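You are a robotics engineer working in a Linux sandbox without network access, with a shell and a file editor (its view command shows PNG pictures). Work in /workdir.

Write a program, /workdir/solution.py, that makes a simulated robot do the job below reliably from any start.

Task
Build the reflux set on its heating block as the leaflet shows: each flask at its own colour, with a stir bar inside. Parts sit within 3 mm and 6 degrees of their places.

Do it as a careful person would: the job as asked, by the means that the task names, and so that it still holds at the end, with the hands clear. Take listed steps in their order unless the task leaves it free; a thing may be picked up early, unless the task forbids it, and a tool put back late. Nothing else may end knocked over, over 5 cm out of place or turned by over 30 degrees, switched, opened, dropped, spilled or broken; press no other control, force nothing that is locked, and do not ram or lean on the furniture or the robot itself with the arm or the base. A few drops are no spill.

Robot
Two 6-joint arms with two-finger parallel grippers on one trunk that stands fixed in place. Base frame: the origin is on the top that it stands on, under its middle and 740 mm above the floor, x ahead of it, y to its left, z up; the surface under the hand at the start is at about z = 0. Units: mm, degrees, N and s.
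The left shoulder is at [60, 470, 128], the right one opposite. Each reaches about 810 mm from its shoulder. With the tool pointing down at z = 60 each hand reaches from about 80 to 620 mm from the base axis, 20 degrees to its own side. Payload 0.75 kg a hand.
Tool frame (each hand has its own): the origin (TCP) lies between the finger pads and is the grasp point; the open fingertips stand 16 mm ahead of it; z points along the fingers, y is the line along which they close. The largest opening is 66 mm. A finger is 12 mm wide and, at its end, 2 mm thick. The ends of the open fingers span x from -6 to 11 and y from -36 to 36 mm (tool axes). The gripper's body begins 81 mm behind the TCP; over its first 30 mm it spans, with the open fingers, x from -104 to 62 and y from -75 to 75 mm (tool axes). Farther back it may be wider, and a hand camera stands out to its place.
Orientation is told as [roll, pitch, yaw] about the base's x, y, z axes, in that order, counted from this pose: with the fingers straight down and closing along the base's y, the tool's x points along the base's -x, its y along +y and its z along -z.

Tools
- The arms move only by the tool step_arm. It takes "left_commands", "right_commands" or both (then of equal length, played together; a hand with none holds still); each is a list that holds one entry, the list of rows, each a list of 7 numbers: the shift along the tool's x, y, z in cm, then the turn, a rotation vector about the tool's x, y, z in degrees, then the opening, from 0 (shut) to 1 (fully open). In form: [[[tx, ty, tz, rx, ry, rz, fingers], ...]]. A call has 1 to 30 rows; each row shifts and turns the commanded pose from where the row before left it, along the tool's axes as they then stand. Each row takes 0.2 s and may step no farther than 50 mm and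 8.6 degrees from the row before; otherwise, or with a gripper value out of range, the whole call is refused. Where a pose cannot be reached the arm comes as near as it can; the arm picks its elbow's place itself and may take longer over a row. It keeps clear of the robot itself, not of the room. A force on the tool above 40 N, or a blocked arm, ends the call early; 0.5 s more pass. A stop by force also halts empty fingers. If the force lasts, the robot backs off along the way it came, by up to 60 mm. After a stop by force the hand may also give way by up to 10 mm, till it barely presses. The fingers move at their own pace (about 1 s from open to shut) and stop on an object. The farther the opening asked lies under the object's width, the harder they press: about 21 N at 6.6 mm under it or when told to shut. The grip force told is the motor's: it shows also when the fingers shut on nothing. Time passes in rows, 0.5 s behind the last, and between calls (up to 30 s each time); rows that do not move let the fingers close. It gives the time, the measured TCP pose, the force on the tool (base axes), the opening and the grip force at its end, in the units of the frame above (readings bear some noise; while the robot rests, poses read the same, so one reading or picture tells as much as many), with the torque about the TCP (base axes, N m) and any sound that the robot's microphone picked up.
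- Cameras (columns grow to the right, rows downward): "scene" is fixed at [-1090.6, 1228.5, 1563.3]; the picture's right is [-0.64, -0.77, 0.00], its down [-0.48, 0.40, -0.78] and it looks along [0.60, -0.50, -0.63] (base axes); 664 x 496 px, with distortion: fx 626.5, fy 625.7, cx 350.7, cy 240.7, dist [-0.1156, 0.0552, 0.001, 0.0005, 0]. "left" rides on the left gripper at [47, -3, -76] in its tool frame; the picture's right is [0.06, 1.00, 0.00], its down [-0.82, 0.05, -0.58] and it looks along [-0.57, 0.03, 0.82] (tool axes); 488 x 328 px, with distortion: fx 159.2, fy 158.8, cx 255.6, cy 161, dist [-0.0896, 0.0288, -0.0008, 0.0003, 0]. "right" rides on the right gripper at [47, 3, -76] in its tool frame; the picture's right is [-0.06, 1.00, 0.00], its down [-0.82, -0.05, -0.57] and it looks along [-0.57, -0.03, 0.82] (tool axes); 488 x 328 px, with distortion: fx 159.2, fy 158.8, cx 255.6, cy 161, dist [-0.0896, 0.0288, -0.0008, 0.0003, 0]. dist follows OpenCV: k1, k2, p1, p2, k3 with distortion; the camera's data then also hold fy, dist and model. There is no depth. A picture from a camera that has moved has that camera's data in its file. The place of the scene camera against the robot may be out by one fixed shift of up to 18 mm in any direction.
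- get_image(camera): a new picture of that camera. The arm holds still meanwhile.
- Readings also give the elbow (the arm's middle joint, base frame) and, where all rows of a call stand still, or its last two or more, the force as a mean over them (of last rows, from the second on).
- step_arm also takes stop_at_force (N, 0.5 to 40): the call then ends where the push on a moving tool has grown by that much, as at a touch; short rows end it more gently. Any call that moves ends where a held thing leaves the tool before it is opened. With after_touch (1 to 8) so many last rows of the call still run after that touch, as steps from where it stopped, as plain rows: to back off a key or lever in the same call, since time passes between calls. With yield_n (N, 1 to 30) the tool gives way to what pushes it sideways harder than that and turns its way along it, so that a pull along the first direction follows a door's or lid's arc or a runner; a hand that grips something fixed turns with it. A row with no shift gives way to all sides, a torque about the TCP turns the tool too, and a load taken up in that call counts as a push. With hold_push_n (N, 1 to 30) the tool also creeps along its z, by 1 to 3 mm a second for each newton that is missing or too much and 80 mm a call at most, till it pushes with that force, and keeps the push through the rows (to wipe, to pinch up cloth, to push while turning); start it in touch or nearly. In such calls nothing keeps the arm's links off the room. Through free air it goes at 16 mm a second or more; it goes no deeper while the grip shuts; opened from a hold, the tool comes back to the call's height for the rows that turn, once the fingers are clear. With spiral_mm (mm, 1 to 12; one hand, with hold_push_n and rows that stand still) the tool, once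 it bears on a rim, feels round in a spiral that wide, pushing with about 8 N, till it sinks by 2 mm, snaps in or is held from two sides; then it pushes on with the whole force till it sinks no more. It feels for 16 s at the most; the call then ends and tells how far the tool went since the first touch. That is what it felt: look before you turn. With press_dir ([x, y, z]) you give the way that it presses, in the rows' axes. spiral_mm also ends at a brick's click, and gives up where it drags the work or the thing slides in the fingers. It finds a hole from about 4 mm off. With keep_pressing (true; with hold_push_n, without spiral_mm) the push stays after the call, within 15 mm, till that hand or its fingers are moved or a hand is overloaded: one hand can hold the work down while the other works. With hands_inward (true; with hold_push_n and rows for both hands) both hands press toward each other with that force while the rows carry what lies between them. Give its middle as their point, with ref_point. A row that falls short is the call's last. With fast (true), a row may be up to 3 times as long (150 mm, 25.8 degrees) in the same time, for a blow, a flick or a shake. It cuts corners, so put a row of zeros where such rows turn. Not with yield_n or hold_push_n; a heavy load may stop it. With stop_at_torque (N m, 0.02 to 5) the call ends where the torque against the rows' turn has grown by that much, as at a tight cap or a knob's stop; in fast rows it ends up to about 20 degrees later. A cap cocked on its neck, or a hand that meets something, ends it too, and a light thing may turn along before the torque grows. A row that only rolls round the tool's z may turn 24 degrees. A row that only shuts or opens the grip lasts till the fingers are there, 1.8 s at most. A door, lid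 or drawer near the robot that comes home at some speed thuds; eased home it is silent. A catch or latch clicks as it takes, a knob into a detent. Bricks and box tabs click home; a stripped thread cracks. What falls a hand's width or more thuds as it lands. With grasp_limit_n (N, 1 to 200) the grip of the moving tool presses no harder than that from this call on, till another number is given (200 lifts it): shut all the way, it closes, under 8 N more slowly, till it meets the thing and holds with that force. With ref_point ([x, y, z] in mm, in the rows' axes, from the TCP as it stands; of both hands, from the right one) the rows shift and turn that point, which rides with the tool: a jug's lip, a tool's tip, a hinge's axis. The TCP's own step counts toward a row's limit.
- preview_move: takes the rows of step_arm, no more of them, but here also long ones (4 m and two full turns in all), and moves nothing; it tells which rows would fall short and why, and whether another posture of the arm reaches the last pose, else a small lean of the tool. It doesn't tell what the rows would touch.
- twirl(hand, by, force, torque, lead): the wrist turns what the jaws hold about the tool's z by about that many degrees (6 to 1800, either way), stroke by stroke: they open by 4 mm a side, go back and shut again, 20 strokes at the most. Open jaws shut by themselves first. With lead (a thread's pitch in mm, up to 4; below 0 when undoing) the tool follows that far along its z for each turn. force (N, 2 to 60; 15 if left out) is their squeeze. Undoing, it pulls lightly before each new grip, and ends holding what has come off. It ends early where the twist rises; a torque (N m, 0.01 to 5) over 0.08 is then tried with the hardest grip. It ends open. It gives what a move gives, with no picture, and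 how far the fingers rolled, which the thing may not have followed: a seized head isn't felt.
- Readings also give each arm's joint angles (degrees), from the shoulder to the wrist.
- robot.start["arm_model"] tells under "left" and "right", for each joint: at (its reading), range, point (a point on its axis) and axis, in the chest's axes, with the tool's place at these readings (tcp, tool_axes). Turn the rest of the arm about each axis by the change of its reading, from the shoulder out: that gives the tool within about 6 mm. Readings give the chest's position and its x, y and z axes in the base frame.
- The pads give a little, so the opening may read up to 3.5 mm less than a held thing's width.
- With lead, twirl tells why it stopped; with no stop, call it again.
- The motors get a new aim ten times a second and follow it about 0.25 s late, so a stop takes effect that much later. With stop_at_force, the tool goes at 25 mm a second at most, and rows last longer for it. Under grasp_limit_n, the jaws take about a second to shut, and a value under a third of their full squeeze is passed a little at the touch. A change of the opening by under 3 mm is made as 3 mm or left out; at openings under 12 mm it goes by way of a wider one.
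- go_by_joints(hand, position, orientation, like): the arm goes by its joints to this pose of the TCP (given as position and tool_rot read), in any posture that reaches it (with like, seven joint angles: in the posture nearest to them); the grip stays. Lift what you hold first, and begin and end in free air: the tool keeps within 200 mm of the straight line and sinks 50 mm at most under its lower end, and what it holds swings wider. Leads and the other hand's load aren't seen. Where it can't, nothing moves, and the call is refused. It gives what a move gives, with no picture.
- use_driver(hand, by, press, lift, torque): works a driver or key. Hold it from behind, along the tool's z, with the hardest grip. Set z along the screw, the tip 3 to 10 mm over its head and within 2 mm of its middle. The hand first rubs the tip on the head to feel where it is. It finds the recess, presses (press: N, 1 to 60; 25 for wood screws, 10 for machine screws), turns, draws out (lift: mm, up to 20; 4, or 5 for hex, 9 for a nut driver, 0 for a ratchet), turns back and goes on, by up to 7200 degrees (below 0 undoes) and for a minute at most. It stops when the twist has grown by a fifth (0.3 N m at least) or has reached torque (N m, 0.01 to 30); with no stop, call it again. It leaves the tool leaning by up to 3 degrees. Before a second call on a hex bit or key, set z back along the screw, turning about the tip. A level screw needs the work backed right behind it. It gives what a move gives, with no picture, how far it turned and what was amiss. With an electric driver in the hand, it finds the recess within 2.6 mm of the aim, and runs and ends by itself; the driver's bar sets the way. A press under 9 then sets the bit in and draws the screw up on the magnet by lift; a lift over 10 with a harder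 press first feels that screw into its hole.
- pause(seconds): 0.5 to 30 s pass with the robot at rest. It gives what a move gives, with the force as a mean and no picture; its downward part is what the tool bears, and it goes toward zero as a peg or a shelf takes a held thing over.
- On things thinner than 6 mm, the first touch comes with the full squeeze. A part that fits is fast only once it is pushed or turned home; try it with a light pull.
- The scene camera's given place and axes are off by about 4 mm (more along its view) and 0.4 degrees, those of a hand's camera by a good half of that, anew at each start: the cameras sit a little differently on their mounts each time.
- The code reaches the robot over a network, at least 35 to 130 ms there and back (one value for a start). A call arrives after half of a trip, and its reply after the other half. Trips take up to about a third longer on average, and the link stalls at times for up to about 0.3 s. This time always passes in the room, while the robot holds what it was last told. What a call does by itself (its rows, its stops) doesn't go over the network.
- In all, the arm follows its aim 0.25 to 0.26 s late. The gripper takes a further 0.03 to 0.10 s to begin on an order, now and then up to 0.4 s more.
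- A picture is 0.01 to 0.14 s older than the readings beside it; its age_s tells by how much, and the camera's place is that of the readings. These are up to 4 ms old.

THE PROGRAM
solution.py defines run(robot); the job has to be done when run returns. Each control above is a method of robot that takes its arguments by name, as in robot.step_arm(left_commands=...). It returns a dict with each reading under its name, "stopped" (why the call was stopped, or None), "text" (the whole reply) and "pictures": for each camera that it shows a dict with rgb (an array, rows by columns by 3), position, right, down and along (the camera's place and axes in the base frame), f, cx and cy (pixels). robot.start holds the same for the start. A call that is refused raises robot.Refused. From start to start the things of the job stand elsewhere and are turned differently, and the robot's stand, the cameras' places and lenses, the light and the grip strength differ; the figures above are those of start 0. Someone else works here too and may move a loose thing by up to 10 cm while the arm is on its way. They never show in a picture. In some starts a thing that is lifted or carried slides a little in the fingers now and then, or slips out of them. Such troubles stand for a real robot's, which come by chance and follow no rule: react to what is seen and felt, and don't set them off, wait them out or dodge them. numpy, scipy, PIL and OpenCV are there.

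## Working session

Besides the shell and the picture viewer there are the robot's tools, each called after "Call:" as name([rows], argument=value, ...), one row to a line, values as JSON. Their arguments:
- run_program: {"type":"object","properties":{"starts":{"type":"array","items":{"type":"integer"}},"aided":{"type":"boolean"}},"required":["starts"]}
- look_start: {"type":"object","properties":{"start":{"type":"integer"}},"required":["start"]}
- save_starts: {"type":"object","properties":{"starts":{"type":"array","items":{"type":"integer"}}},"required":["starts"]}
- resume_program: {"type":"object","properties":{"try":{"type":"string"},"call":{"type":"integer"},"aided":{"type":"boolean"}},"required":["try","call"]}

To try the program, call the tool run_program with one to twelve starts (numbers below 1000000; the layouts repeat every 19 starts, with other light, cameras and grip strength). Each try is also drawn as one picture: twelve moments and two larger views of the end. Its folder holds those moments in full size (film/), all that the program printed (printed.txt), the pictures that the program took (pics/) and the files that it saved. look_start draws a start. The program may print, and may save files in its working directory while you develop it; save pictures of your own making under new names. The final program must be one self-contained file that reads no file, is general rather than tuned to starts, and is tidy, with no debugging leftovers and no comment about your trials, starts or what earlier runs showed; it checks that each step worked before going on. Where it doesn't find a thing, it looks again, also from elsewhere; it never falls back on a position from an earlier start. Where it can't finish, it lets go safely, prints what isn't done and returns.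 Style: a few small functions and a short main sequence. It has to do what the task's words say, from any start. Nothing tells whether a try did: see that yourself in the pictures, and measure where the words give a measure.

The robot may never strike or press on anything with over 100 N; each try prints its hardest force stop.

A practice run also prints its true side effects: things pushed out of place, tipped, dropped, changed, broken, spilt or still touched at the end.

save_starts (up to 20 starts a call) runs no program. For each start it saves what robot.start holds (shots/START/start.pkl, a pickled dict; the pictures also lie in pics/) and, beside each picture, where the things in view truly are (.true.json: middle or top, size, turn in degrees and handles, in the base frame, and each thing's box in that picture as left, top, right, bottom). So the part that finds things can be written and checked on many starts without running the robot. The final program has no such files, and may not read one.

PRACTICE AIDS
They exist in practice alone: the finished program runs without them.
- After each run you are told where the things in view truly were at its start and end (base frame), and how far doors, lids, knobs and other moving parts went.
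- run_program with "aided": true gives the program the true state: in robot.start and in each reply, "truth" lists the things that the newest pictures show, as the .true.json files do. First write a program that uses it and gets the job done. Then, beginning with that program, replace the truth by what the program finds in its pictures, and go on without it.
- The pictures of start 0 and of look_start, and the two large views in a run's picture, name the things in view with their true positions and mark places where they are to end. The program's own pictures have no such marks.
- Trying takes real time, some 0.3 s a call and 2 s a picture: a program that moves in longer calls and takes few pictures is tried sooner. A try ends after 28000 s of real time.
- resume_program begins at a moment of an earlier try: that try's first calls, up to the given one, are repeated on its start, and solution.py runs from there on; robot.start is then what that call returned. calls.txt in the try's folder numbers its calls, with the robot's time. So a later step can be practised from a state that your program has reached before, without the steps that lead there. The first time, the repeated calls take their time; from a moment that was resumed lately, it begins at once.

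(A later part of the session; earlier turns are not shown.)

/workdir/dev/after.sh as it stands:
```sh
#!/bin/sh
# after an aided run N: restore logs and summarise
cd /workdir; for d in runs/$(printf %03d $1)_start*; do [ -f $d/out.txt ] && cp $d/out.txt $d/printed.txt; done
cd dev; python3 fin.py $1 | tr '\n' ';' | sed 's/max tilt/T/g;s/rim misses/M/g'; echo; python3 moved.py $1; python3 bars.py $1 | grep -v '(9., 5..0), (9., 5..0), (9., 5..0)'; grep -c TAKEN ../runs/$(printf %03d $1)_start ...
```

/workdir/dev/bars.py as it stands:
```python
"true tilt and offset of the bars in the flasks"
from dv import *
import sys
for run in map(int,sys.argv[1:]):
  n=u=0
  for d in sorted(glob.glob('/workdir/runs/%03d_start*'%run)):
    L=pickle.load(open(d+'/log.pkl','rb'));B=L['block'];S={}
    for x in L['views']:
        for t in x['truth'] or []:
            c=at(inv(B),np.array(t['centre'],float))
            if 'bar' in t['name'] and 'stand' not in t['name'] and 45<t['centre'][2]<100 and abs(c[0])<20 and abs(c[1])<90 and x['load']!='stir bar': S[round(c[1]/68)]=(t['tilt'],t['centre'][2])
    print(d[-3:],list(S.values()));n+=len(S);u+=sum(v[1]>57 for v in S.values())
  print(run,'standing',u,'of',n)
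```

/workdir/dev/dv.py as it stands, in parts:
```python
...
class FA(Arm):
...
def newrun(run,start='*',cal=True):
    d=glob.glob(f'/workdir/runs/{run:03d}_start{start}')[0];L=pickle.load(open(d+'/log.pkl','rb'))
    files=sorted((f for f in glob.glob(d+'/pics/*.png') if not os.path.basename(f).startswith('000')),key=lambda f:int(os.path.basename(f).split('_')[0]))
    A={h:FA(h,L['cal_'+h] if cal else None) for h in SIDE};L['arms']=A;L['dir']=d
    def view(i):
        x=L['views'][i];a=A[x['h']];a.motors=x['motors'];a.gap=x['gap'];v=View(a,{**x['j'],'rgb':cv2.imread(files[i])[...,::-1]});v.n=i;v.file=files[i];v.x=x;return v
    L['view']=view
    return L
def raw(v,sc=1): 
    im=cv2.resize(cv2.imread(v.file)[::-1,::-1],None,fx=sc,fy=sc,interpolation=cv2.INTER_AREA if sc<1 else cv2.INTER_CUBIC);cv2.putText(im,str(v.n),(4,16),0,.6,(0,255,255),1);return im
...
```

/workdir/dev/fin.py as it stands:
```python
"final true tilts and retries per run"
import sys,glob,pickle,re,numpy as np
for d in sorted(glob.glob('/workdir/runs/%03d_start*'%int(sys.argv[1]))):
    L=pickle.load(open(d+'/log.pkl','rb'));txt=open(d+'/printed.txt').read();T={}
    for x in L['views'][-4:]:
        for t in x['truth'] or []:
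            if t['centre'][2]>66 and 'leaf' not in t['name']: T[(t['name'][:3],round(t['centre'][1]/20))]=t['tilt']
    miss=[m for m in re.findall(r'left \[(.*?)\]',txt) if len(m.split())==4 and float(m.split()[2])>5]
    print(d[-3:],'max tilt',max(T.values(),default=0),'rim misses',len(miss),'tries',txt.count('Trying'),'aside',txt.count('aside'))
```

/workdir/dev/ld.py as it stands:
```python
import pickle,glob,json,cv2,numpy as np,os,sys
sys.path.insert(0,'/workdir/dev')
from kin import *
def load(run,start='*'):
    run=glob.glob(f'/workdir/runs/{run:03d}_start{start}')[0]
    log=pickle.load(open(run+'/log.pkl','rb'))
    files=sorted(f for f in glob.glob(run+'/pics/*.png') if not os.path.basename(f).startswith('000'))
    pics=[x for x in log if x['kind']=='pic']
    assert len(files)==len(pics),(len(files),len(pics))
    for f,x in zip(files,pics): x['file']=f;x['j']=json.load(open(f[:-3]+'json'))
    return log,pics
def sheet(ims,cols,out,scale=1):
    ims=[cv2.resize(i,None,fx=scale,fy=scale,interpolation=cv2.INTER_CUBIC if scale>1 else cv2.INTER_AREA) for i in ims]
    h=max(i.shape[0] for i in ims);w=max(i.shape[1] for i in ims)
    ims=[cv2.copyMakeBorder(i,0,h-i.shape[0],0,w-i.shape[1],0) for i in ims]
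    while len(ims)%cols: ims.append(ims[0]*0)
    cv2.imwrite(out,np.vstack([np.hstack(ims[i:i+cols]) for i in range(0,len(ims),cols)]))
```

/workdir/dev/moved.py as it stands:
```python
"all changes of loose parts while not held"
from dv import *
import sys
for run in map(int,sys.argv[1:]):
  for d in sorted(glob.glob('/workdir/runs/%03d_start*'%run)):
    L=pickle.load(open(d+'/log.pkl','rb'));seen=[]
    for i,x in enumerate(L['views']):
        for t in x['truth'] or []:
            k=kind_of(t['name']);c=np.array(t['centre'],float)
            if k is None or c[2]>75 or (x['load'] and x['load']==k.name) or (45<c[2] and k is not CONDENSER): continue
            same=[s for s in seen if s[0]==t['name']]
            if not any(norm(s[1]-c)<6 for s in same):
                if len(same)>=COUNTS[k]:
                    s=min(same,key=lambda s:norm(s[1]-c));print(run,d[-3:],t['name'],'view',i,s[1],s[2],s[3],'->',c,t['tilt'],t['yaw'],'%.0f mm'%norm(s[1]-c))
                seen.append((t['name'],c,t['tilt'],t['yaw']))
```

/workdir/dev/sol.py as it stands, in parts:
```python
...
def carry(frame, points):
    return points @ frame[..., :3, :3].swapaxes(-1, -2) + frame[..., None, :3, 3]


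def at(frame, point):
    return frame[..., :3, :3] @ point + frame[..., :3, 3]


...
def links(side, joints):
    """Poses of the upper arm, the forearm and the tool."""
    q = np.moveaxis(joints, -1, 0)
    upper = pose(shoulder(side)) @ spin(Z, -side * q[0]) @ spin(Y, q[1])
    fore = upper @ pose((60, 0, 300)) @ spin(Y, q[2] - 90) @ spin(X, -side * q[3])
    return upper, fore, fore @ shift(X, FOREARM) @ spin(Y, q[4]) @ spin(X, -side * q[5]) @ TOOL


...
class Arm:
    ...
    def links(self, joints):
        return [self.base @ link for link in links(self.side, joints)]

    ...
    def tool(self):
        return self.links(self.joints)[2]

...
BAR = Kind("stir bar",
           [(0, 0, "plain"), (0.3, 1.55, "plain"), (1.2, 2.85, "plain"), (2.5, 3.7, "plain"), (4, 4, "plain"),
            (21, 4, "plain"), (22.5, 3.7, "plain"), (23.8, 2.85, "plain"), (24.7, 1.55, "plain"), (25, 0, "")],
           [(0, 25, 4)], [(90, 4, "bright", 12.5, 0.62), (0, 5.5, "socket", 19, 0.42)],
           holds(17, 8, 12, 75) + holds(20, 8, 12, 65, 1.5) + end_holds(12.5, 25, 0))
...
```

Call:
run_program(starts=[327,328,329,330,331,332,333,334,335,336,337,338], aided=true)

```text
start 327: the program ran to its end; ended at 1217 s after 762 calls; force stops 0; side effects: none; picture: runs/029_start327/film.png
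truly, at the start (base frame, mm): red-banded flask middle [438.0, 252.0, 34.0], turned -133.0 degrees; short stir bar middle [273.0, 441.0, 4.0], turned -135.0 degrees; air condenser middle [434.0, -134.0, 70.0], turned -88.0 degrees; guard tube middle [173.0, -282.0, 34.0], turned 162.0 degrees; blue-banded flask middle [375.0, 392.0, 34.0], turned 144.0 degrees; short stir bar middle [147.0, 347.0, 4.0], turned 174.0 degrees; air condenser middle [437.0, -189.0, 70.0], turned -88.0 degrees; guard tube middle [473.0, -13.0, 34.0], turned 149.0 degrees; green-banded flask middle [360.0, 318.0, 34.0], turned -64.0 degrees; short stir bar middle [295.0, 278.0, 4.0], turned 101.0 degrees; air condenser middle [439.0, -244.0, 70.0], turned -88.0 degrees; guard tube middle [265.0, -65.0, 34.0], turned 43.0 degrees; dial thermometer middle [302.0, -378.0, 9.0], turned -164.0 degrees; guard tube stand middle [330.0, -229.0, 17.0], turned -85.0 degrees; condenser stand middle [437.0, -189.0, 15.0], turned -88.0 degrees; reflux leaflet middle [644.0, 148.0, 133.0], turned -96.0 degrees
truly, at the end (base frame, mm): red-banded flask middle [308.0, 181.0, 81.0], turned -161.0 degrees; air condenser middle [308.0, 181.0, 155.0], turned 35.0 degrees; guard tube middle [308.0, 181.0, 229.0], turned -97.0 degrees; blue-banded flask middle [308.0, 112.0, 81.0], turned 68.0 degrees; air condenser middle [308.0, 112.0, 155.0], turned -12.0 degrees; guard tube middle [308.0, 112.0, 229.0], turned 155.0 degrees; green-banded flask middle [307.0, 45.0, 81.0], turned -154.0 degrees; air condenser middle [307.0, 45.0, 155.0], turned -73.0 degrees; guard tube middle [307.0, 45.0, 229.0], turned 34.0 degrees; dial thermometer middle [308.0, -8.0, 69.0], turned 134.0 degrees; stir bar stand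 middle [258.0, 350.0, 7.0], turned -90.0 degrees; guard tube stand middle [330.0, -229.0, 17.0], turned -85.0 degrees; condenser stand middle [436.0, -189.0, 15.0], turned -88.0 degrees
The reflux set is built.
 END t 1216.9 real 723

start 328: the program ran to its end; ended at 1185 s after 747 calls; force stops 0; side effects: none; picture: runs/029_start328/film.png
truly, at the start (base frame, mm): red-banded flask middle [412.0, 257.0, 34.0], turned 36.0 degrees; short stir bar middle [118.0, 286.0, 4.0], turned 135.0 degrees; air condenser middle [445.0, -66.0, 70.0], turned -95.0 degrees; guard tube middle [408.0, 95.0, 34.0], turned -105.0 degrees; blue-banded flask middle [369.0, 488.0, 34.0], turned 58.0 degrees; short stir bar middle [79.0, 265.0, 4.0], turned -114.0 degrees; air condenser middle [441.0, -121.0, 70.0], turned -95.0 degrees; guard tube middle [172.0, -232.0, 34.0], turned -164.0 degrees; green-banded flask middle [337.0, 269.0, 34.0], turned 151.0 degrees; short stir bar middle [67.0, 184.0, 4.0], turned 142.0 degrees; air condenser middle [437.0, -176.0, 70.0], turned -95.0 degrees; guard tube middle [224.0, -69.0, 34.0], turned -115.0 degrees; dial thermometer middle [304.0, -333.0, 9.0], turned -142.0 degrees; guard tube stand middle [326.0, -193.0, 17.0], turned -102.0 degrees; condenser stand middle [441.0, -121.0, 15.0], turned -95.0 degrees; stir bar stand middle [258.0, 350.0, 7.0], turned -90.0 degrees
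truly, at the end (base frame, mm): red-banded flask middle [308.0, 179.0, 81.0], turned 17.0 degrees; air condenser middle [309.0, 113.0, 155.0], turned -37.0 degrees; guard tube middle [309.0, 113.0, 229.0], turned -101.0 degrees; blue-banded flask middle [309.0, 113.0, 81.0], turned -40.0 degrees; air condenser middle [309.0, 45.0, 155.0], turned -77.0 degrees; guard tube middle [309.0, 45.0, 229.0], turned -103.0 degrees; green-banded flask middle [309.0, 45.0, 81.0], turned 122.0 degrees; air condenser middle [308.0, 179.0, 155.0], turned -131.0 degrees; guard tube middle [308.0, 179.0, 229.0], turned -51.0 degrees; dial thermometer middle [308.0, -8.0, 69.0], turned 143.0 degrees; stir bar stand middle [258.0, 350.0, 7.0], turned -90.0 degrees; guard tube stand middle [326.0, -193.0, 17.0], turned -102.0 degrees
The reflux set is built.
 END t 1184.8 real 695

start 329: the program ran to its end; ended at 1215 s after 755 calls; force stops 0; side effects: none; picture: runs/029_start329/film.png
truly, at the start (base frame, mm): red-banded flask middle [325.0, 372.0, 34.0], turned -98.0 degrees; short stir bar middle [216.0, 366.0, 4.0], turned -21.0 degrees; air condenser middle [318.0, -169.0, 70.0], turned -94.0 degrees; guard tube middle [398.0, -279.0, 34.0], turned -104.0 degrees; blue-banded flask middle [366.0, 293.0, 34.0], turned 74.0 degrees; short stir bar middle [117.0, 223.0, 18.0], turned -94.0 degrees; air condenser middle [314.0, -224.0, 70.0], turned -94.0 degrees; guard tube middle [129.0, -322.0, 34.0], turned 139.0 degrees; green-banded flask middle [290.0, 260.0, 34.0], turned 73.0 degrees; short stir bar middle [237.0, 230.0, 4.0], turned -48.0 degrees; air condenser middle [310.0, -279.0, 70.0], turned -94.0 degrees; guard tube middle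 [343.0, -52.0, 34.0], turned 150.0 degrees; dial thermometer middle [401.0, -197.0, 9.0], turned 147.0 degrees; condenser stand middle [314.0, -224.0, 15.0], turned -94.0 degrees; reflux leaflet middle [529.0, 116.0, 133.0], turned -97.0 degrees; guard tube stand middle [218.0, -240.0, 17.0], turned -90.0 degrees
truly, at the end (base frame, mm): red-banded flask middle [258.0, 131.0, 81.0], turned -93.0 degrees; short stir bar middle [255.0, 59.0, 54.0], turned 22.0 degrees; air condenser middle [258.0, 131.0, 155.0], turned -3.0 degrees; guard tube middle [259.0, 131.0, 229.0], turned 22.0 degrees; blue-banded flask middle [259.0, 62.0, 81.0], turned 61.0 degrees; air condenser middle [259.0, 62.0, 155.0], turned -10.0 degrees; guard tube middle [259.0, 62.0, 229.0], turned -144.0 degrees; green-banded flask middle [257.0, -6.0, 81.0], turned 105.0 degrees; air condenser middle [257.0, -6.0, 155.0], turned -123.0 degrees; guard tube middle [257.0, -5.0, 229.0], turned 105.0 degrees; dial thermometer middle [258.0, -58.0, 69.0], turned 100.0 degrees; guard tube stand middle [218.0, -240.0, 17.0], turned -90.0 degrees; condenser stand middle [314.0, -224.0, 15.0], turned -95.0 degrees; stir bar stand middle [117.0, 224.0, 7.0], turned -94.0 degrees
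The reflux set is built.
 END t 1215.0 real 709

start 330: the program ran to its end; ended at 1687 s after 1042 calls; force stops 0; side effects: none; picture: runs/029_start330/film.png
truly, at the start (base frame, mm): red-banded flask middle [402.0, 303.0, 34.0], turned -85.0 degrees; air condenser middle [362.0, -209.0, 70.0], turned -79.0 degrees; guard tube middle [182.0, -242.0, 34.0], turned -40.0 degrees; blue-banded flask middle [231.0, 397.0, 34.0], turned 96.0 degrees; short stir bar middle [168.0, 214.0, 18.0], turned -72.0 degrees; air condenser middle [373.0, -263.0, 70.0], turned -79.0 degrees; guard tube middle [278.0, -156.0, 34.0], turned 159.0 degrees; green-banded flask middle [414.0, 156.0, 34.0], turned 34.0 degrees; short stir bar middle [412.0, 79.0, 4.0], turned -33.0 degrees; air condenser middle [383.0, -317.0, 70.0], turned -79.0 degrees; guard tube middle [448.0, -223.0, 34.0], turned 163.0 degrees; dial thermometer middle [484.0, -175.0, 9.0], turned -89.0 degrees; guard tube stand middle [268.0, -290.0, 17.0], turned -90.0 degrees; condenser stand middle [373.0, -263.0, 15.0], turned -79.0 degrees; stir bar stand middle [168.0, 214.0, 7.0], turned -72.0 degrees; reflux leaflet middle [617.0, -29.0, 133.0], turned -90.0 degrees
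truly, at the end (base frame, mm): red-banded flask middle [308.0, 81.0, 81.0], turned -85.0 degrees; air condenser middle [308.0, 81.0, 155.0], turned 6.0 degrees; guard tube middle [308.0, 13.0, 229.0], turned 24.0 degrees; blue-banded flask middle [308.0, 13.0, 81.0], turned -21.0 degrees; air condenser middle [309.0, -55.0, 155.0], turned -14.0 degrees; guard tube middle [309.0, -55.0, 229.0], turned 155.0 degrees; green-banded flask middle [309.0, -56.0, 81.0], turned 27.0 degrees; air condenser middle [308.0, 13.0, 155.0], turned -90.0 degrees; guard tube middle [308.0, 81.0, 229.0], turned 176.0 degrees; dial thermometer middle [308.0, -108.0, 69.0], turned 101.0 degrees; guard tube stand middle [268.0, -290.0, 17.0], turned -90.0 degrees; condenser stand middle [372.0, -264.0, 15.0], turned -79.0 degrees; stir bar stand middle [168.0, 216.0, 7.0], turned -72.0 degrees
Trying again, since the red flask is no longer where it was.
 Trying again, since it is not clear how the stir bar sits in the fingers.
 !! 959.3 stopped in row 13 (left hand): the held thing left the tool; the commanded pose is now the measured one []
 Trying again, since the left arm was stopped: stopped in row 13 (left hand): the held thing left the tool; the commanded pose is now the measured one.
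 The reflux set is built.
 END t 1686.6 real 884

start 331: the program ran to its end; ended at 1281 s after 790 calls; force stops 0; side effects: none; picture: runs/029_start331/film.png
truly, at the start (base frame, mm): red-banded flask middle [360.0, 284.0, 34.0], turned -63.0 degrees; short stir bar middle [219.0, 329.0, 4.0], turned -176.0 degrees; air condenser middle [258.0, -169.0, 70.0], turned -78.0 degrees; guard tube middle [-38.0, -134.0, 11.0], turned 104.0 degrees; blue-banded flask middle [278.0, 342.0, 34.0], turned -85.0 degrees; short stir bar middle [236.0, 215.0, 4.0], turned -123.0 degrees; air condenser middle [270.0, -223.0, 70.0], turned -78.0 degrees; guard tube middle [339.0, -66.0, 34.0], turned 33.0 degrees; green-banded flask middle [368.0, 90.0, 34.0], turned -119.0 degrees; short stir bar middle [75.0, 198.0, 4.0], turned -168.0 degrees; air condenser middle [281.0, -277.0, 70.0], turned -78.0 degrees; guard tube middle [350.0, -166.0, 34.0], turned 2.0 degrees; dial thermometer middle [323.0, -345.0, 9.0], turned -12.0 degrees; reflux leaflet middle [546.0, 1.0, 133.0], turned -86.0 degrees; condenser stand middle [270.0, -223.0, 15.0], turned -78.0 degrees; guard tube stand middle [54.0, -200.0, 17.0], turned -76.0 degrees
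truly, at the end (base frame, mm): red-banded flask middle [208.0, 131.0, 81.0], turned -85.0 degrees; air condenser middle [208.0, 131.0, 155.0], turned 16.0 degrees; guard tube middle [209.0, -5.0, 229.0], turned -128.0 degrees; blue-banded flask middle [209.0, 62.0, 81.0], turned 169.0 degrees; air condenser middle [209.0, -5.0, 155.0], turned -15.0 degrees; guard tube middle [209.0, 62.0, 229.0], turned 29.0 degrees; green-banded flask middle [209.0, -5.0, 81.0], turned -144.0 degrees; air condenser middle [209.0, 62.0, 155.0], turned -110.0 degrees; guard tube middle [208.0, 131.0, 229.0], turned -26.0 degrees; dial thermometer middle [208.0, -58.0, 69.0], turned 144.0 degrees; stir bar stand middle [158.0, 300.0, 7.0], turned -90.0 degrees; condenser stand middle [270.0, -223.0, 15.0], turned -78.0 degrees; guard tube stand middle [54.0, -200.0, 17.0], turned -76.0 degrees
The reflux set is built.
 END t 1280.9 real 749

start 332: the program ran to its end; ended at 1215 s after 769 calls; force stops 0; side effects: none; picture: runs/029_start332/film.png
truly, at the start (base frame, mm): red-banded flask middle [322.0, 360.0, 34.0], turned 18.0 degrees; short stir bar middle [251.0, 409.0, 4.0], turned -176.0 degrees; air condenser middle [431.0, -79.0, 70.0], turned -107.0 degrees; guard tube middle [365.0, 75.0, 34.0], turned 107.0 degrees; blue-banded flask middle [440.0, 383.0, 34.0], turned 84.0 degrees; short stir bar middle [298.0, 294.0, 4.0], turned -56.0 degrees; air condenser middle [416.0, -132.0, 70.0], turned -107.0 degrees; green-banded flask middle [360.0, 234.0, 34.0], turned 23.0 degrees; short stir bar middle [301.0, 230.0, 4.0], turned -31.0 degrees; air condenser middle [400.0, -185.0, 70.0], turned -107.0 degrees; guard tube middle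 [146.0, -140.0, 34.0], turned 62.0 degrees; dial thermometer middle [238.0, -390.0, 8.0], turned -91.0 degrees; condenser stand middle [416.0, -132.0, 15.0], turned -107.0 degrees; guard tube stand middle [218.0, -240.0, 17.0], turned -90.0 degrees; reflux leaflet middle [607.0, 20.0, 133.0], turned -85.0 degrees; stir bar stand middle [208.0, 300.0, 7.0], turned -90.0 degrees
truly, at the end (base frame, mm): red-banded flask middle [257.0, 131.0, 81.0], turned 27.0 degrees; air condenser middle [259.0, -5.0, 155.0], turned -90.0 degrees; guard tube middle [258.0, 131.0, 229.0], turned 98.0 degrees; blue-banded flask middle [258.0, 63.0, 81.0], turned 44.0 degrees; air condenser middle [258.0, 63.0, 155.0], turned -81.0 degrees; guard tube middle [259.0, -5.0, 229.0], turned -104.0 degrees; green-banded flask middle [259.0, -5.0, 81.0], turned 34.0 degrees; air condenser middle [257.0, 130.0, 155.0], turned -61.0 degrees; guard tube middle [258.0, 63.0, 229.0], turned 92.0 degrees; dial thermometer middle [258.0, -58.0, 69.0], turned 179.0 degrees; stir bar stand middle [208.0, 300.0, 7.0], turned -90.0 degrees; guard tube stand middle [218.0, -240.0, 17.0], turned -90.0 degrees; condenser stand middle [416.0, -132.0, 15.0], turned -107.0 degrees
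The reflux set is built.
 END t 1214.8 real 723

start 333: the program ran to its end; ended at 1189 s after 773 calls; force stops 0; side effects: none; picture: runs/029_start333/film.png
truly, at the start (base frame, mm): red-banded flask middle [336.0, 317.0, 34.0], turned 175.0 degrees; short stir bar middle [166.0, 190.0, 4.0], turned -47.0 degrees; air condenser middle [368.0, -263.0, 70.0], turned -65.0 degrees; guard tube middle [410.0, 79.0, 34.0], turned -55.0 degrees; blue-banded flask middle [538.0, 321.0, 34.0], turned -145.0 degrees; short stir bar middle [185.0, 314.0, 4.0], turned 37.0 degrees; air condenser middle [391.0, -313.0, 70.0], turned -65.0 degrees; guard tube middle [400.0, -58.0, 34.0], turned -11.0 degrees; green-banded flask middle [505.0, 192.0, 34.0], turned -170.0 degrees; short stir bar middle [419.0, 125.0, 4.0], turned 93.0 degrees; air condenser middle [414.0, -363.0, 70.0], turned -65.0 degrees; guard tube middle [67.0, -259.0, 34.0], turned -5.0 degrees; dial thermometer middle [98.0, -115.0, 9.0], turned 2.0 degrees; stir bar stand middle [258.0, 250.0, 7.0], turned -90.0 degrees; guard tube stand middle [140.0, -175.0, 17.0], turned -120.0 degrees; condenser stand middle [391.0, -313.0, 15.0], turned -65.0 degrees
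truly, at the end (base frame, mm): air condenser middle [309.0, 81.0, 155.0], turned 30.0 degrees; guard tube middle [309.0, 80.0, 229.0], turned -52.0 degrees; short stir bar middle [303.0, -61.0, 54.0], turned -39.0 degrees; air condenser middle [307.0, -57.0, 155.0], turned -6.0 degrees; guard tube middle [307.0, -57.0, 229.0], turned -1.0 degrees; green-banded flask middle [307.0, -57.0, 81.0], turned 145.0 degrees; air condenser middle [308.0, 13.0, 155.0], turned -64.0 degrees; guard tube middle [308.0, 13.0, 229.0], turned 15.0 degrees; dial thermometer middle [308.0, -108.0, 69.0], turned -151.0 degrees; condenser stand middle [391.0, -313.0, 15.0], turned -65.0 degrees; guard tube stand middle [140.0, -175.0, 17.0], turned -120.0 degrees
!! 1064.9 None ["right hand out of reach, approached as far as the arm can: row 1 (row 1: the arm would meet the robot's body; short by 5.0 mm and 0.0 degrees)"]
 !! 1065.6 None ["right hand out of reach, approached as far as the arm can: row 1 (row 1: the arm would meet the robot's body; short by 6.0 mm and 0.0 degrees)"]
 The reflux set is built.
 END t 1189.1 real 703

start 334: the program ran to its end; ended at 1267 s after 770 calls; force stops 1, the hardest at 40 N; side effects: none; picture: runs/029_start334/film.png
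truly, at the start (base frame, mm): red-banded flask middle [479.0, 283.0, 34.0], turned -118.0 degrees; short stir bar middle [146.0, 282.0, 4.0], turned -85.0 degrees; air condenser middle [374.0, -104.0, 70.0], turned -102.0 degrees; guard tube middle [451.0, 43.0, 34.0], turned 114.0 degrees; blue-banded flask middle [266.0, 486.0, 34.0], turned -55.0 degrees; short stir bar middle [75.0, 272.0, 4.0], turned -16.0 degrees; air condenser middle [362.0, -158.0, 70.0], turned -102.0 degrees; guard tube middle [105.0, -70.0, 11.0], turned 96.0 degrees; green-banded flask middle [407.0, 239.0, 34.0], turned 91.0 degrees; short stir bar middle [186.0, 238.0, 4.0], turned 118.0 degrees; air condenser middle [351.0, -211.0, 70.0], turned -102.0 degrees; guard tube middle [272.0, -307.0, 34.0], turned -23.0 degrees; dial thermometer middle [454.0, -215.0, 8.0], turned 7.0 degrees; condenser stand middle [362.0, -158.0, 15.0], turned -102.0 degrees; guard tube stand middle [168.0, -148.0, 17.0], turned -99.0 degrees; stir bar stand middle [258.0, 350.0, 7.0], turned -90.0 degrees
truly, at the end (base frame, mm): red-banded flask middle [308.0, 180.0, 81.0], turned -159.0 degrees; air condenser middle [308.0, 180.0, 155.0], turned -169.0 degrees; guard tube middle [308.0, 180.0, 229.0], turned 92.0 degrees; blue-banded flask middle [308.0, 113.0, 81.0], turned 165.0 degrees; air condenser middle [309.0, 45.0, 155.0], turned -47.0 degrees; guard tube middle [309.0, 45.0, 229.0], turned 8.0 degrees; green-banded flask middle [309.0, 45.0, 81.0], turned 49.0 degrees; air condenser middle [308.0, 113.0, 155.0], turned -130.0 degrees; guard tube middle [308.0, 113.0, 229.0], turned 86.0 degrees; dial thermometer middle [308.0, -8.0, 69.0], turned 140.0 degrees; stir bar stand middle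 [258.0, 350.0, 7.0], turned -90.0 degrees; condenser stand middle [362.0, -158.0, 15.0], turned -102.0 degrees; guard tube stand middle [168.0, -148.0, 17.0], turned -99.0 degrees
Trying again, since the fingers did not get hold of the stir bar.
 The reflux set is built.
 END t 1266.8 real 738

start 335: the program ran to its end; ended at 1163 s after 754 calls; force stops 0; side effects: none; picture: runs/029_start335/film.png
truly, at the start (base frame, mm): red-banded flask middle [347.0, 339.0, 34.0], turned -96.0 degrees; short stir bar middle [402.0, 435.0, 4.0], turned 117.0 degrees; air condenser middle [393.0, -112.0, 70.0], turned -94.0 degrees; guard tube middle [426.0, -39.0, 34.0], turned -98.0 degrees; blue-banded flask middle [308.0, 513.0, 34.0], turned -42.0 degrees; short stir bar middle [114.0, 305.0, 4.0], turned 50.0 degrees; air condenser middle [389.0, -167.0, 70.0], turned -94.0 degrees; guard tube middle [315.0, -193.0, 34.0], turned 25.0 degrees; green-banded flask middle [426.0, 206.0, 34.0], turned -25.0 degrees; short stir bar middle [99.0, 207.0, 4.0], turned 42.0 degrees; air condenser middle [385.0, -222.0, 70.0], turned -94.0 degrees; guard tube middle [461.0, -144.0, 34.0], turned -62.0 degrees; dial thermometer middle [212.0, -291.0, 39.0], turned 164.0 degrees; condenser stand middle [389.0, -167.0, 15.0], turned -94.0 degrees; guard tube stand middle [163.0, -207.0, 17.0], turned -62.0 degrees; stir bar stand middle [258.0, 350.0, 7.0], turned -90.0 degrees
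truly, at the end (base frame, mm): red-banded flask middle [309.0, 180.0, 81.0], turned -96.0 degrees; air condenser middle [309.0, 179.0, 155.0], turned 17.0 degrees; guard tube middle [307.0, 45.0, 229.0], turned -90.0 degrees; blue-banded flask middle [309.0, 111.0, 81.0], turned -178.0 degrees; air condenser middle [309.0, 111.0, 155.0], turned -10.0 degrees; guard tube middle [310.0, 179.0, 229.0], turned 162.0 degrees; green-banded flask middle [307.0, 45.0, 81.0], turned -44.0 degrees; air condenser middle [307.0, 45.0, 155.0], turned -107.0 degrees; guard tube middle [309.0, 111.0, 229.0], turned 13.0 degrees; dial thermometer middle [308.0, -8.0, 69.0], turned 111.0 degrees; stir bar stand middle [258.0, 350.0, 7.0], turned -90.0 degrees; guard tube stand middle [163.0, -207.0, 17.0], turned -62.0 degrees; condenser stand middle [389.0, -167.0, 15.0], turned -94.0 degrees; reflux leaflet middle [605.0, 224.0, 133.0], turned -99.0 degrees
The reflux set is built.
 END t 1162.7 real 682

start 336: the program ran to its end; ended at 1243 s after 765 calls; force stops 0; side effects: none; picture: runs/029_start336/film.png
truly, at the start (base frame, mm): red-banded flask middle [338.0, 257.0, 34.0], turned 3.0 degrees; short stir bar middle [381.0, 318.0, 4.0], turned -4.0 degrees; air condenser middle [313.0, -190.0, 70.0], turned -79.0 degrees; guard tube middle [376.0, 15.0, 11.0], turned 88.0 degrees; blue-banded flask middle [317.0, 460.0, 34.0], turned 88.0 degrees; short stir bar middle [304.0, 297.0, 4.0], turned -100.0 degrees; air condenser middle [323.0, -244.0, 70.0], turned -79.0 degrees; guard tube middle [335.0, -90.0, 34.0], turned 175.0 degrees; green-banded flask middle [383.0, 135.0, 34.0], turned -115.0 degrees; short stir bar middle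 [150.0, 152.0, 4.0], turned 162.0 degrees; air condenser middle [334.0, -298.0, 70.0], turned -79.0 degrees; guard tube middle [419.0, -263.0, 34.0], turned -117.0 degrees; dial thermometer middle [61.0, -270.0, 9.0], turned -138.0 degrees; condenser stand middle [323.0, -244.0, 15.0], turned -79.0 degrees; stir bar stand middle [208.0, 300.0, 7.0], turned -90.0 degrees; reflux leaflet middle [623.0, 2.0, 133.0], turned -92.0 degrees
truly, at the end (base frame, mm): red-banded flask middle [257.0, 131.0, 81.0], turned -6.0 degrees; air condenser middle [259.0, 63.0, 155.0], turned -5.0 degrees; guard tube middle [258.0, -5.0, 229.0], turned -116.0 degrees; blue-banded flask middle [259.0, 63.0, 81.0], turned -42.0 degrees; air condenser middle [258.0, -5.0, 155.0], turned -82.0 degrees; guard tube middle [259.0, 63.0, 229.0], turned 163.0 degrees; green-banded flask middle [258.0, -5.0, 81.0], turned -125.0 degrees; air condenser middle [257.0, 131.0, 155.0], turned -115.0 degrees; guard tube middle [257.0, 131.0, 229.0], turned -5.0 degrees; dial thermometer middle [258.0, -58.0, 69.0], turned 150.0 degrees; stir bar stand middle [208.0, 300.0, 7.0], turned -90.0 degrees; condenser stand middle [323.0, -244.0, 15.0], turned -79.0 degrees; guard tube stand middle [99.0, -233.0, 17.0], turned -60.0 degrees
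The reflux set is built.
 END t 1243.0 real 725

start 337: the program ran to its end; ended at 1187 s after 751 calls; force stops 0; side effects: none; picture: runs/029_start337/film.png
truly, at the start (base frame, mm): red-banded flask middle [375.0, 334.0, 34.0], turned 1.0 degrees; short stir bar middle [305.0, 288.0, 4.0], turned -176.0 degrees; air condenser middle [310.0, -179.0, 70.0], turned -94.0 degrees; guard tube middle [403.0, -265.0, 34.0], turned -91.0 degrees; blue-banded flask middle [427.0, 466.0, 34.0], turned 127.0 degrees; short stir bar middle [364.0, 288.0, 4.0], turned 63.0 degrees; air condenser middle [306.0, -234.0, 70.0], turned -94.0 degrees; guard tube middle [112.0, -322.0, 34.0], turned -94.0 degrees; green-banded flask middle [363.0, 217.0, 34.0], turned -1.0 degrees; short stir bar middle [384.0, 155.0, 4.0], turned -159.0 degrees; air condenser middle [303.0, -289.0, 70.0], turned -94.0 degrees; guard tube middle [387.0, 3.0, 34.0], turned 54.0 degrees; dial thermometer middle [411.0, -219.0, 9.0], turned 171.0 degrees; condenser stand middle [306.0, -234.0, 15.0], turned -94.0 degrees; guard tube stand middle [170.0, -249.0, 17.0], turned -105.0 degrees; stir bar stand middle [208.0, 300.0, 7.0], turned -90.0 degrees
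truly, at the end (base frame, mm): red-banded flask middle [259.0, 131.0, 81.0], turned -11.0 degrees; air condenser middle [259.0, 131.0, 155.0], turned -5.0 degrees; guard tube middle [259.0, 131.0, 229.0], turned 17.0 degrees; blue-banded flask middle [259.0, 62.0, 81.0], turned 34.0 degrees; air condenser middle [259.0, 62.0, 155.0], turned 0.0 degrees; guard tube middle [258.0, -5.0, 229.0], turned 180.0 degrees; green-banded flask middle [258.0, -5.0, 81.0], turned 10.0 degrees; air condenser middle [258.0, -5.0, 155.0], turned -122.0 degrees; guard tube middle [259.0, 62.0, 229.0], turned 57.0 degrees; dial thermometer middle [258.0, -58.0, 69.0], turned -179.0 degrees; stir bar stand middle [208.0, 300.0, 7.0], turned -90.0 degrees; condenser stand middle [306.0, -234.0, 15.0], turned -94.0 degrees; guard tube stand middle [170.0, -249.0, 17.0], turned -105.0 degrees
The reflux set is built.
 END t 1187.1 real 679

start 338: the program ran to its end; ended at 1236 s after 755 calls; force stops 0; side effects: none; picture: runs/029_start338/film.png
truly, at the start (base frame, mm): red-banded flask middle [349.0, 300.0, 34.0], turned -126.0 degrees; short stir bar middle [180.0, 371.0, 18.0], turned -63.0 degrees; air condenser middle [344.0, -172.0, 70.0], turned -94.0 degrees; guard tube middle [272.0, -174.0, 34.0], turned 130.0 degrees; blue-banded flask middle [374.0, 402.0, 34.0], turned -171.0 degrees; short stir bar middle [291.0, 237.0, 4.0], turned -43.0 degrees; air condenser middle [340.0, -227.0, 70.0], turned -94.0 degrees; guard tube middle [268.0, -221.0, 11.0], turned -90.0 degrees; green-banded flask middle [385.0, 82.0, 34.0], turned 94.0 degrees; short stir bar middle [138.0, 110.0, 4.0], turned -70.0 degrees; air condenser middle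 [336.0, -282.0, 70.0], turned -94.0 degrees; guard tube middle [353.0, -86.0, 34.0], turned 16.0 degrees; dial thermometer middle [141.0, -268.0, 9.0], turned -18.0 degrees; condenser stand middle [340.0, -227.0, 15.0], turned -94.0 degrees; reflux leaflet middle [542.0, 118.0, 133.0], turned -87.0 degrees; guard tube stand middle [218.0, -240.0, 17.0], turned -90.0 degrees
truly, at the end (base frame, mm): red-banded flask middle [258.0, 131.0, 81.0], turned -131.0 degrees; air condenser middle [258.0, 131.0, 155.0], turned 1.0 degrees; guard tube middle [259.0, 63.0, 229.0], turned 176.0 degrees; blue-banded flask middle [259.0, 63.0, 81.0], turned 95.0 degrees; air condenser middle [259.0, 63.0, 155.0], turned -10.0 degrees; guard tube middle [258.0, -5.0, 229.0], turned 7.0 degrees; green-banded flask middle [258.0, -5.0, 81.0], turned 71.0 degrees; air condenser middle [258.0, -5.0, 155.0], turned -94.0 degrees; guard tube middle [258.0, 131.0, 229.0], turned -13.0 degrees; dial thermometer middle [258.0, -58.0, 69.0], turned 163.0 degrees; stir bar stand middle [198.0, 335.0, 7.0], turned -63.0 degrees; guard tube stand middle [215.0, -238.0, 17.0], turned -93.0 degrees; condenser stand middle [339.0, -228.0, 15.0], turned -94.0 degrees
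!! 638.5 None ["left hand out of reach, approached as far as the arm can: row 5 (row 5: the arm would meet the robot's body; short by 4.0 mm and 6.0 degrees)"]
 The reflux set is built.
 END t 1235.9 real 723
```

```bash
cd /workdir; dev/after.sh 29; echo; sed -n '/stir bar left/,/thermometer/p' runs/029_start330/out.txt | cut -c1-200; echo ----; grep -n -B8 -A8 "did not get hold" runs/029_start334/out.txt | cut -c1-200
```

```text
327 T 0 M 1 tries 0 aside 0;328 T 0 M 0 tries 0 aside 0;329 T 0 M 1 tries 0 aside 0;330 T 0 M 2 tries 3 aside 1;331 T 0 M 2 tries 0 aside 0;332 T 0 M 1 tries 0 aside 0;333 T 0 M 2 tries 0 aside 0;334 T 0 M 1 tries 1 aside 0;335 T 0 M 0 tries 0 aside 0;336 T 0 M 0 tries 0 aside 0;337 T 0 M 1 tries 0 aside 0;338 T 0 M 0 tries 0 aside 0;
29 330 red-banded flask view 65 [402. 303.  34.] 0 -85.0 -> [369. 222.  34.] 0 -84.0 87 mm
29 330 short stir bar view 179 [412.  79.   4.] 90 -33.0 -> [362. 260.   4.] 90 -101.0 188 mm
29 330 short stir bar view 192 [412.  79.   4.] 90 -33.0 -> [430.  70.   4.] 90 153.0 20 mm
329 [(165, 62.0), (92, 54.0), (90, 54.0)]
29 standing 1 of 36
327:0 328:0 329:0 330:2 331:2 332:0 333:0 334:0 335:0 336:0 337:0 338:0 
686 stir bar left [412.13  76.45   4.12] view 156 call 419
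   measure 1.00 moved [-0.15 -0.28 -0.71]
   grasp 4.0 w 8/34 lean 85 [-0.05 -0.07 -1.  ] view 158
   last 1.00 err [-0.11 -1.65 -0.26] [-0.03 -0.19  0.07] gap 6.7
   place 2.4 [ 1.    0.   -0.09] [ 85.  23. 109. -89.  83. 131.] view 159
   host 0.53 moved [ 0.14 -0.14  0.08] side 0.86 off [-0.59  0.86 -0.62] from [-115.47 -178.55   36.35]
   grip2 0.60 [-0.48 -0.13  0.02] 0.4
   left [ 0.45  0.06 -1.01  0.  ]
   shade 0.37 share 0.87
763 stir bar left [167.6  212.69  17.71] view 166 call 459
   measure 0.89 moved [ 0.54 -0.05 -0.49]
   grasp 6.7 w 8/34 lean 25 [ 0.26  0.33 -0.91] view 168
   last 0.60 err [ 0.3  -0.04 -1.03] [0.06 0.21 0.28] gap 6.4
   place 0.5 [ 0.4  -0.15 -0.9 ] [ 70.  21.  75. -21.  68.  55.] view 169
   host 0.70 moved [ 0.04  0.16 -0.55] side 0.78 off [0.22 0.75 0.32] from [ -43.72 -205.22  -51.93]
   grip2 0.42 [ 0.67  0.04 -0.05] 0.1 slid 0.60 [-8.35  0.05 -3.59] -3.1 TAKEN
   place 2.3 [ 0.35 -0.13 -0.93] [ 69.  22.  74. -18.  70.  53.] view 174
   host 0.71 moved [-0.04  0.09 -0.1 ] side 0.78 off [-0.61  1.23 -0.22] from [-131.68 -170.92  -15.07]
   grip2 0.25 [ 0.77 -0.05 -0.92] -0.9 slid 0.30 [-1.88  0.13 -8.64] -2.0
Trying again, since it is not clear how the stir bar sits in the fingers.
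   aside [370.  260.    6.9] [-0.77 -0.18 -0.61]
850 stir bar left [371.79 260.63   4.89] view 179 call 506
   measure 0.41 moved [-2.47 -4.3  -1.34]
   again 0.97 moved [-9.2  -3.22 -1.06]
   grasp 3.3 w 8/34 lean 85 [-0.09  0.02 -1.  ] view 181
   last 1.00 err [ 0.95 -0.65 -0.14] [ 0.12  0.22 -0.1 ] gap 6.7
   place 1.9 [ 0.94 -0.34 -0.08] [  83.   23.  110. -105.   67.  134.] view 182
   host 0.49 moved [ 0.3  -0.03  0.24] side 0.84 off [-0.29  0.19 -0.57] from [-118.59 -175.46   54.79]
   grip2 0.68 [-1.51 -0.1   0.57] -2.8
   left [0.55 1.62 0.12 0.  ]
   shade 0.25 share 0.92
916 stir bar left [150.86 349.63   5.17] view 189 call 546
   measure 0.97 moved [ 0.41 -0.24 -0.96]
   grasp 19.7 w 8/22 lean 105 [-0.28  0.16 -0.95] view 191
   last 1.00 err [-0.76  4.42  0.89] [-0.81  0.07  0.22] gap 6.4
   place 4.3 [ 0.84 -0.48  0.26] [  81.   38.  100. -129.   78.  148.] view 192
!! 959.3 stopped in row 13 (left hand): the held thing left the tool; the commanded pose is now the measured one []
Trying again, since the left arm was stopped: stopped in row 13 (left hand): the held thing left the tool; the commanded pose is now the measured one.
  loose stir bar [429.77  67.52   3.96] 90 0.81
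1095 stir bar left [429.77  67.52   3.96] view 236 call 657
   measure 0.97 moved [ 0.26 -0.31 -0.29]
   grasp 3.6 w 8/34 lean 85 [-0.04 -0.08 -1.  ] view 238
   last 1.00 err [-0.85 -2.01 -0.49] [-0.13 -0.4   0.34] gap 6.4
   place 2.9 [ 0.86 -0.5  -0.09] [  82.   28.  100. -111.   57.  132.] view 239
   host 0.48 moved [0.46 0.03 0.22] side 0.80 off [-0.2   1.35 -0.82] from [-120.94 -178.64   34.33]
   grip2 0.55 [ 0.31 -0.18 -0.57] 3.3 slid 0.47 [  4.09  -0.14 -14.05] 24.2
   left [-0.92 -0.37 -0.02  0.  ]
   shade 0.71 share 0.86
   shade 0.48 share 0.69
   shade 0.27 share 0.61
1173 thermometer right [ 482.16 -178.17    8.09] view 248 call 700
----
47-   grip2 0.60 [-0.73 -0.22 -0.1 ] 2.4
48-   left [-0.19 -0.19  0.68  0.  ]
49-   shade 0.29 share 0.96
50-541 stir bar left [148.01 285.81   3.46] view 112 call 321
51-   measure 0.90 moved [ 0.06 -0.81  1.08]
52-   grasp 4.4 w 8/34 lean 85 [ 0.09  0.01 -1.  ] view 114
53-   last 1.00!! 568.9 stopped in row 1 (left hand): the force on the tool passed its limit at 40 N (the readings are from after the stop); the commanded pose is now the measured one []
54- err [-0.86 -4.33  1.11] [ 0.88 -0.44 -1.42] gap 22.0
55:Trying again, since the fingers did not get hold of the stir bar.
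56-572 stir bar left [ 77.24 275.87   3.69] view 115 call 339
57-   measure 1.00 moved [ 0.17 -0.18 -0.18]
58-   grasp 5.7 w 8/34 lean 95 [ 0.02  0.08 -1.  ] view 117
59-   last 1.00 err [ 0.41 -2.64  0.36] [-0.02  0.03  0.26] gap 6.7
60-   place 2.6 [1.   0.   0.09] [ 83.  23. 119. -98.  89. 142.] view 118
61-   host 0.83 moved [0.6  0.16 0.14] side 0.80 off [-1.16  1.31 -1.  ] from [ -54.48 -173.07   96.06]
62-   grip2 0.65 [-0.19 -0.25  0.11] 0.1
63-   left [-0.07  1.2   0.69  0.  ]
```

```bash
cd /workdir/dev; cat > t_press.py <<'E'
from dv import *
import sys
rows=[]
for d in sorted(glob.glob('/workdir/runs/02[459]_start*')):
    L=pickle.load(open(d+'/log.pkl','rb'));M=L['moves']
    for i in range(3,len(M)):
        h=M[i][0]
        if M[i-1][0]==h and M[i-1][7]>20 and M[i][7]<23 and M[i-1][7]-M[i][7]>10 and (5<M[i][7]<8 or abs(M[i][7]-22)<.1):
            a=FA(h,L['cal_'+h]);T=[a.links(m[4]+a.offset)[2] for m in M[i-3:i+1]]
            if T[-1][2,3]>25: continue
            A=a.links(M[i-1][3]+M[i-1][5]+a.offset)[2]
            tips=carry(T[-2],np.array([(x,y*M[i-1][7]/2,16) for x in(-5,8) for y in(1,-1)]))[:,2].min()
            rows.append((int(d[-3:]),tips,(A-T[-2])[2,3],M[i-3][6][2],M[i-2][6][2],M[i-1][6][2],M[i][6][2],norm(M[i][6]),(inv(T[-2])@T[-1])[1,3],(T[-1]-T[-2])[2,3]))
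R=np.array(rows);R=R[np.argsort(-np.abs(R[:,8]))]
np.set_printoptions(precision=1)
print('start tipz aim-z Fz(-3,-2,-1,closed) |F| dy dz');print(R[:16]);print(R[-8:]);print(len(R),np.percentile(R,[5,25,50,75,95],axis=0))
E
python3 t_press.py
```

```text
start tipz aim-z Fz(-3,-2,-1,closed) |F| dy dz
[[334.    0.4  -5.4   3.4  12.   17.5   3.6   3.7   4.5   0.1]
 [330.    0.6  -6.8   4.1  20.9  26.8  18.4  19.6  -4.2  -1.5]
 [299.   -1.   -7.2   2.4   4.    5.5   5.    5.3   3.7   0. ]
 [307.    0.2  -5.4   3.9   4.7  15.3  11.6  12.7  -3.5   0.1]
 [307.   -0.2  -7.    4.1   3.9   7.2  10.1  10.8   3.4  -0.4]
 [312.   -0.9  -5.4   4.3   3.2  10.8   9.9  10.3   3.2  -0. ]
 [298.   -0.4  -5.1   2.9   3.2   2.9   8.9   9.    2.9  -0.4]
 [295.   -0.4  -5.6   3.6   3.4  14.9   8.5   9.8   2.8  -1.5]
 [293.   -0.7  -5.2   2.6   3.8   8.2   5.7   6.4  -2.6   0. ]
 [335.   -0.9  -4.7   2.1   3.1   6.4   6.    6.4   2.4  -0.2]
 [308.   -0.4  -4.8   3.3   2.9  14.4   6.1   6.5  -2.2  -1.4]
 [337.   -1.7  -4.4   3.7   3.6   4.    5.1   5.2   2.1   0.1]
 [332.   -0.4  -4.4   3.    3.2  10.1  11.   11.1  -2.   -0.1]
 [334.    0.4  -4.7   4.    3.3  13.3  13.4  13.8   1.9  -0. ]
 [314.   -0.1  -5.9   3.   12.   22.7   9.8  11.5   1.9  -1.3]
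 [298.   -0.3  -5.2   3.2   3.7   8.3   9.6  10.    1.8  -0.1]]
[[310.   -0.6  -4.3   3.2   3.3   6.9   3.4   3.5   0.1   0.1]
 [310.    0.2  -4.3   3.9   1.   11.5  12.   12.1  -0.1   0. ]
 [303.   -0.7  -5.6   3.1   2.6   6.3   7.8   7.8   0.1  -0. ]
 [328.   -0.4  -3.9   3.4   3.5   4.3   3.5   4.4   0.1  -0.7]
 [311.   -0.   -3.1   4.4   4.5   2.1   3.8   4.1  -0.1  -0.4]
 [308.    0.1  -4.    2.4   3.3   3.3   2.9   3.6   0.   -0.2]
 [294.   -0.2  -4.9   3.1   2.8   3.6   3.8   4.   -0.   -0.5]
 [313.    0.3  -6.1   3.6   3.2   3.6   5.4   5.7   0.   -0.6]]
98 [[294.9  -1.3  -7.    2.1   2.6   3.1   3.1   3.5  -1.7  -1.3]
 [302.2  -0.9  -5.4   3.    3.2   4.3   4.5   5.   -0.4  -0.4]
 [311.5  -0.5  -4.8   3.4   3.5   6.8   6.5   7.1   0.3  -0.1]
 [330.   -0.3  -4.    3.8   3.9   9.    9.8  10.    1.    0. ]
 [336.1   0.3  -3.1   4.3   5.8  17.2  13.9  14.5   2.8   0.1]]
```

```bash
cd /workdir/dev; cat hist.py; cat > t_330.py <<'E'
from dv import *
L=newrun(29,330)
ims=[]
for i in range(168,179):
    x=L['views'][i];v=L['view'](i)
    tb=[t for t in x['truth'] or [] if 'stir bar' in t['name'] and 'stand' not in t['name']]
    print(i,x['h'],x['load'],[(t.get('centre') or t.get('middle'),t.get('tilt')) for t in tb], x['load'] and at(v.tool@x['grip'],BAR.middle))
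ims=[raw(L['view'](i),1) for i in (171,172,173,176,177,178)]
cv2.imwrite('/tmp/a.png',np.vstack([np.hstack(ims[:3]),np.hstack(ims[3:])]))
E
python3 t_330.py
```

```text
"history of true places per thing name: python3 hist.py run start [name]"
import sys,glob,pickle,numpy as np
d=glob.glob('/workdir/runs/%03d_start%s'%(int(sys.argv[1]),sys.argv[2]))[0];L=pickle.load(open(d+'/log.pkl','rb'))
H=[]
lo,hi=(int(sys.argv[4]),int(sys.argv[5])) if len(sys.argv)>4 else (0,9999)
for i,x in enumerate(L['views']):
    for t in x['truth'] or []:
        if len(sys.argv)>3 and sys.argv[3] not in t['name']: continue
        for h in H:
            if h[0]==t['name'] and np.abs(np.subtract(h[1],t['centre'])).max()<=1 and abs(h[2]-t['tilt'])<2: h[4]=i;break
        else: H.append([t['name'],t['centre'],t['tilt'],i,i])
for h in H:
    if lo<=h[3]<=hi: print(h[0][:16],np.int32(h[1]),'tilt',h[2],'views',h[3],h[4])
168 left None [([168.0, 214.0, 18.0], 0), ([299.0, 81.0, 54.0], 90)] None
169 left stir bar [([308.0, 13.0, 153.0], 0), ([299.0, 81.0, 54.0], 90)] [308.18  10.6  152.52]
170 left stir bar [([307.0, 11.0, 156.0], 0), ([299.0, 81.0, 54.0], 90)] [307.35   8.7  155.56]
171 left stir bar [([308.0, 12.0, 156.0], 1), ([299.0, 81.0, 54.0], 90)] [308.39   9.41 155.13]
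172 right None [([308.0, 13.0, 156.0], 1), ([299.0, 81.0, 54.0], 90)] None
173 left stir bar [([308.0, 13.0, 156.0], 1), ([299.0, 81.0, 54.0], 90)] [308.39   9.41 155.13]
174 left stir bar [([306.0, 18.0, 150.0], 4), ([299.0, 81.0, 54.0], 90)] [308.26   9.72 156.09]
175 left stir bar [([301.0, 10.0, 151.0], 3), ([299.0, 81.0, 54.0], 90)] [306.47   9.65 156.55]
176 left stir bar [([303.0, 14.0, 149.0], 4), ([299.0, 81.0, 54.0], 90)] [308.55   9.14 154.83]
177 right None [([303.0, 14.0, 149.0], 4), ([299.0, 81.0, 54.0], 90)] None
178 left stir bar [([303.0, 14.0, 149.0], 4), ([299.0, 81.0, 54.0], 90)] [308.55   9.14 154.83]
```

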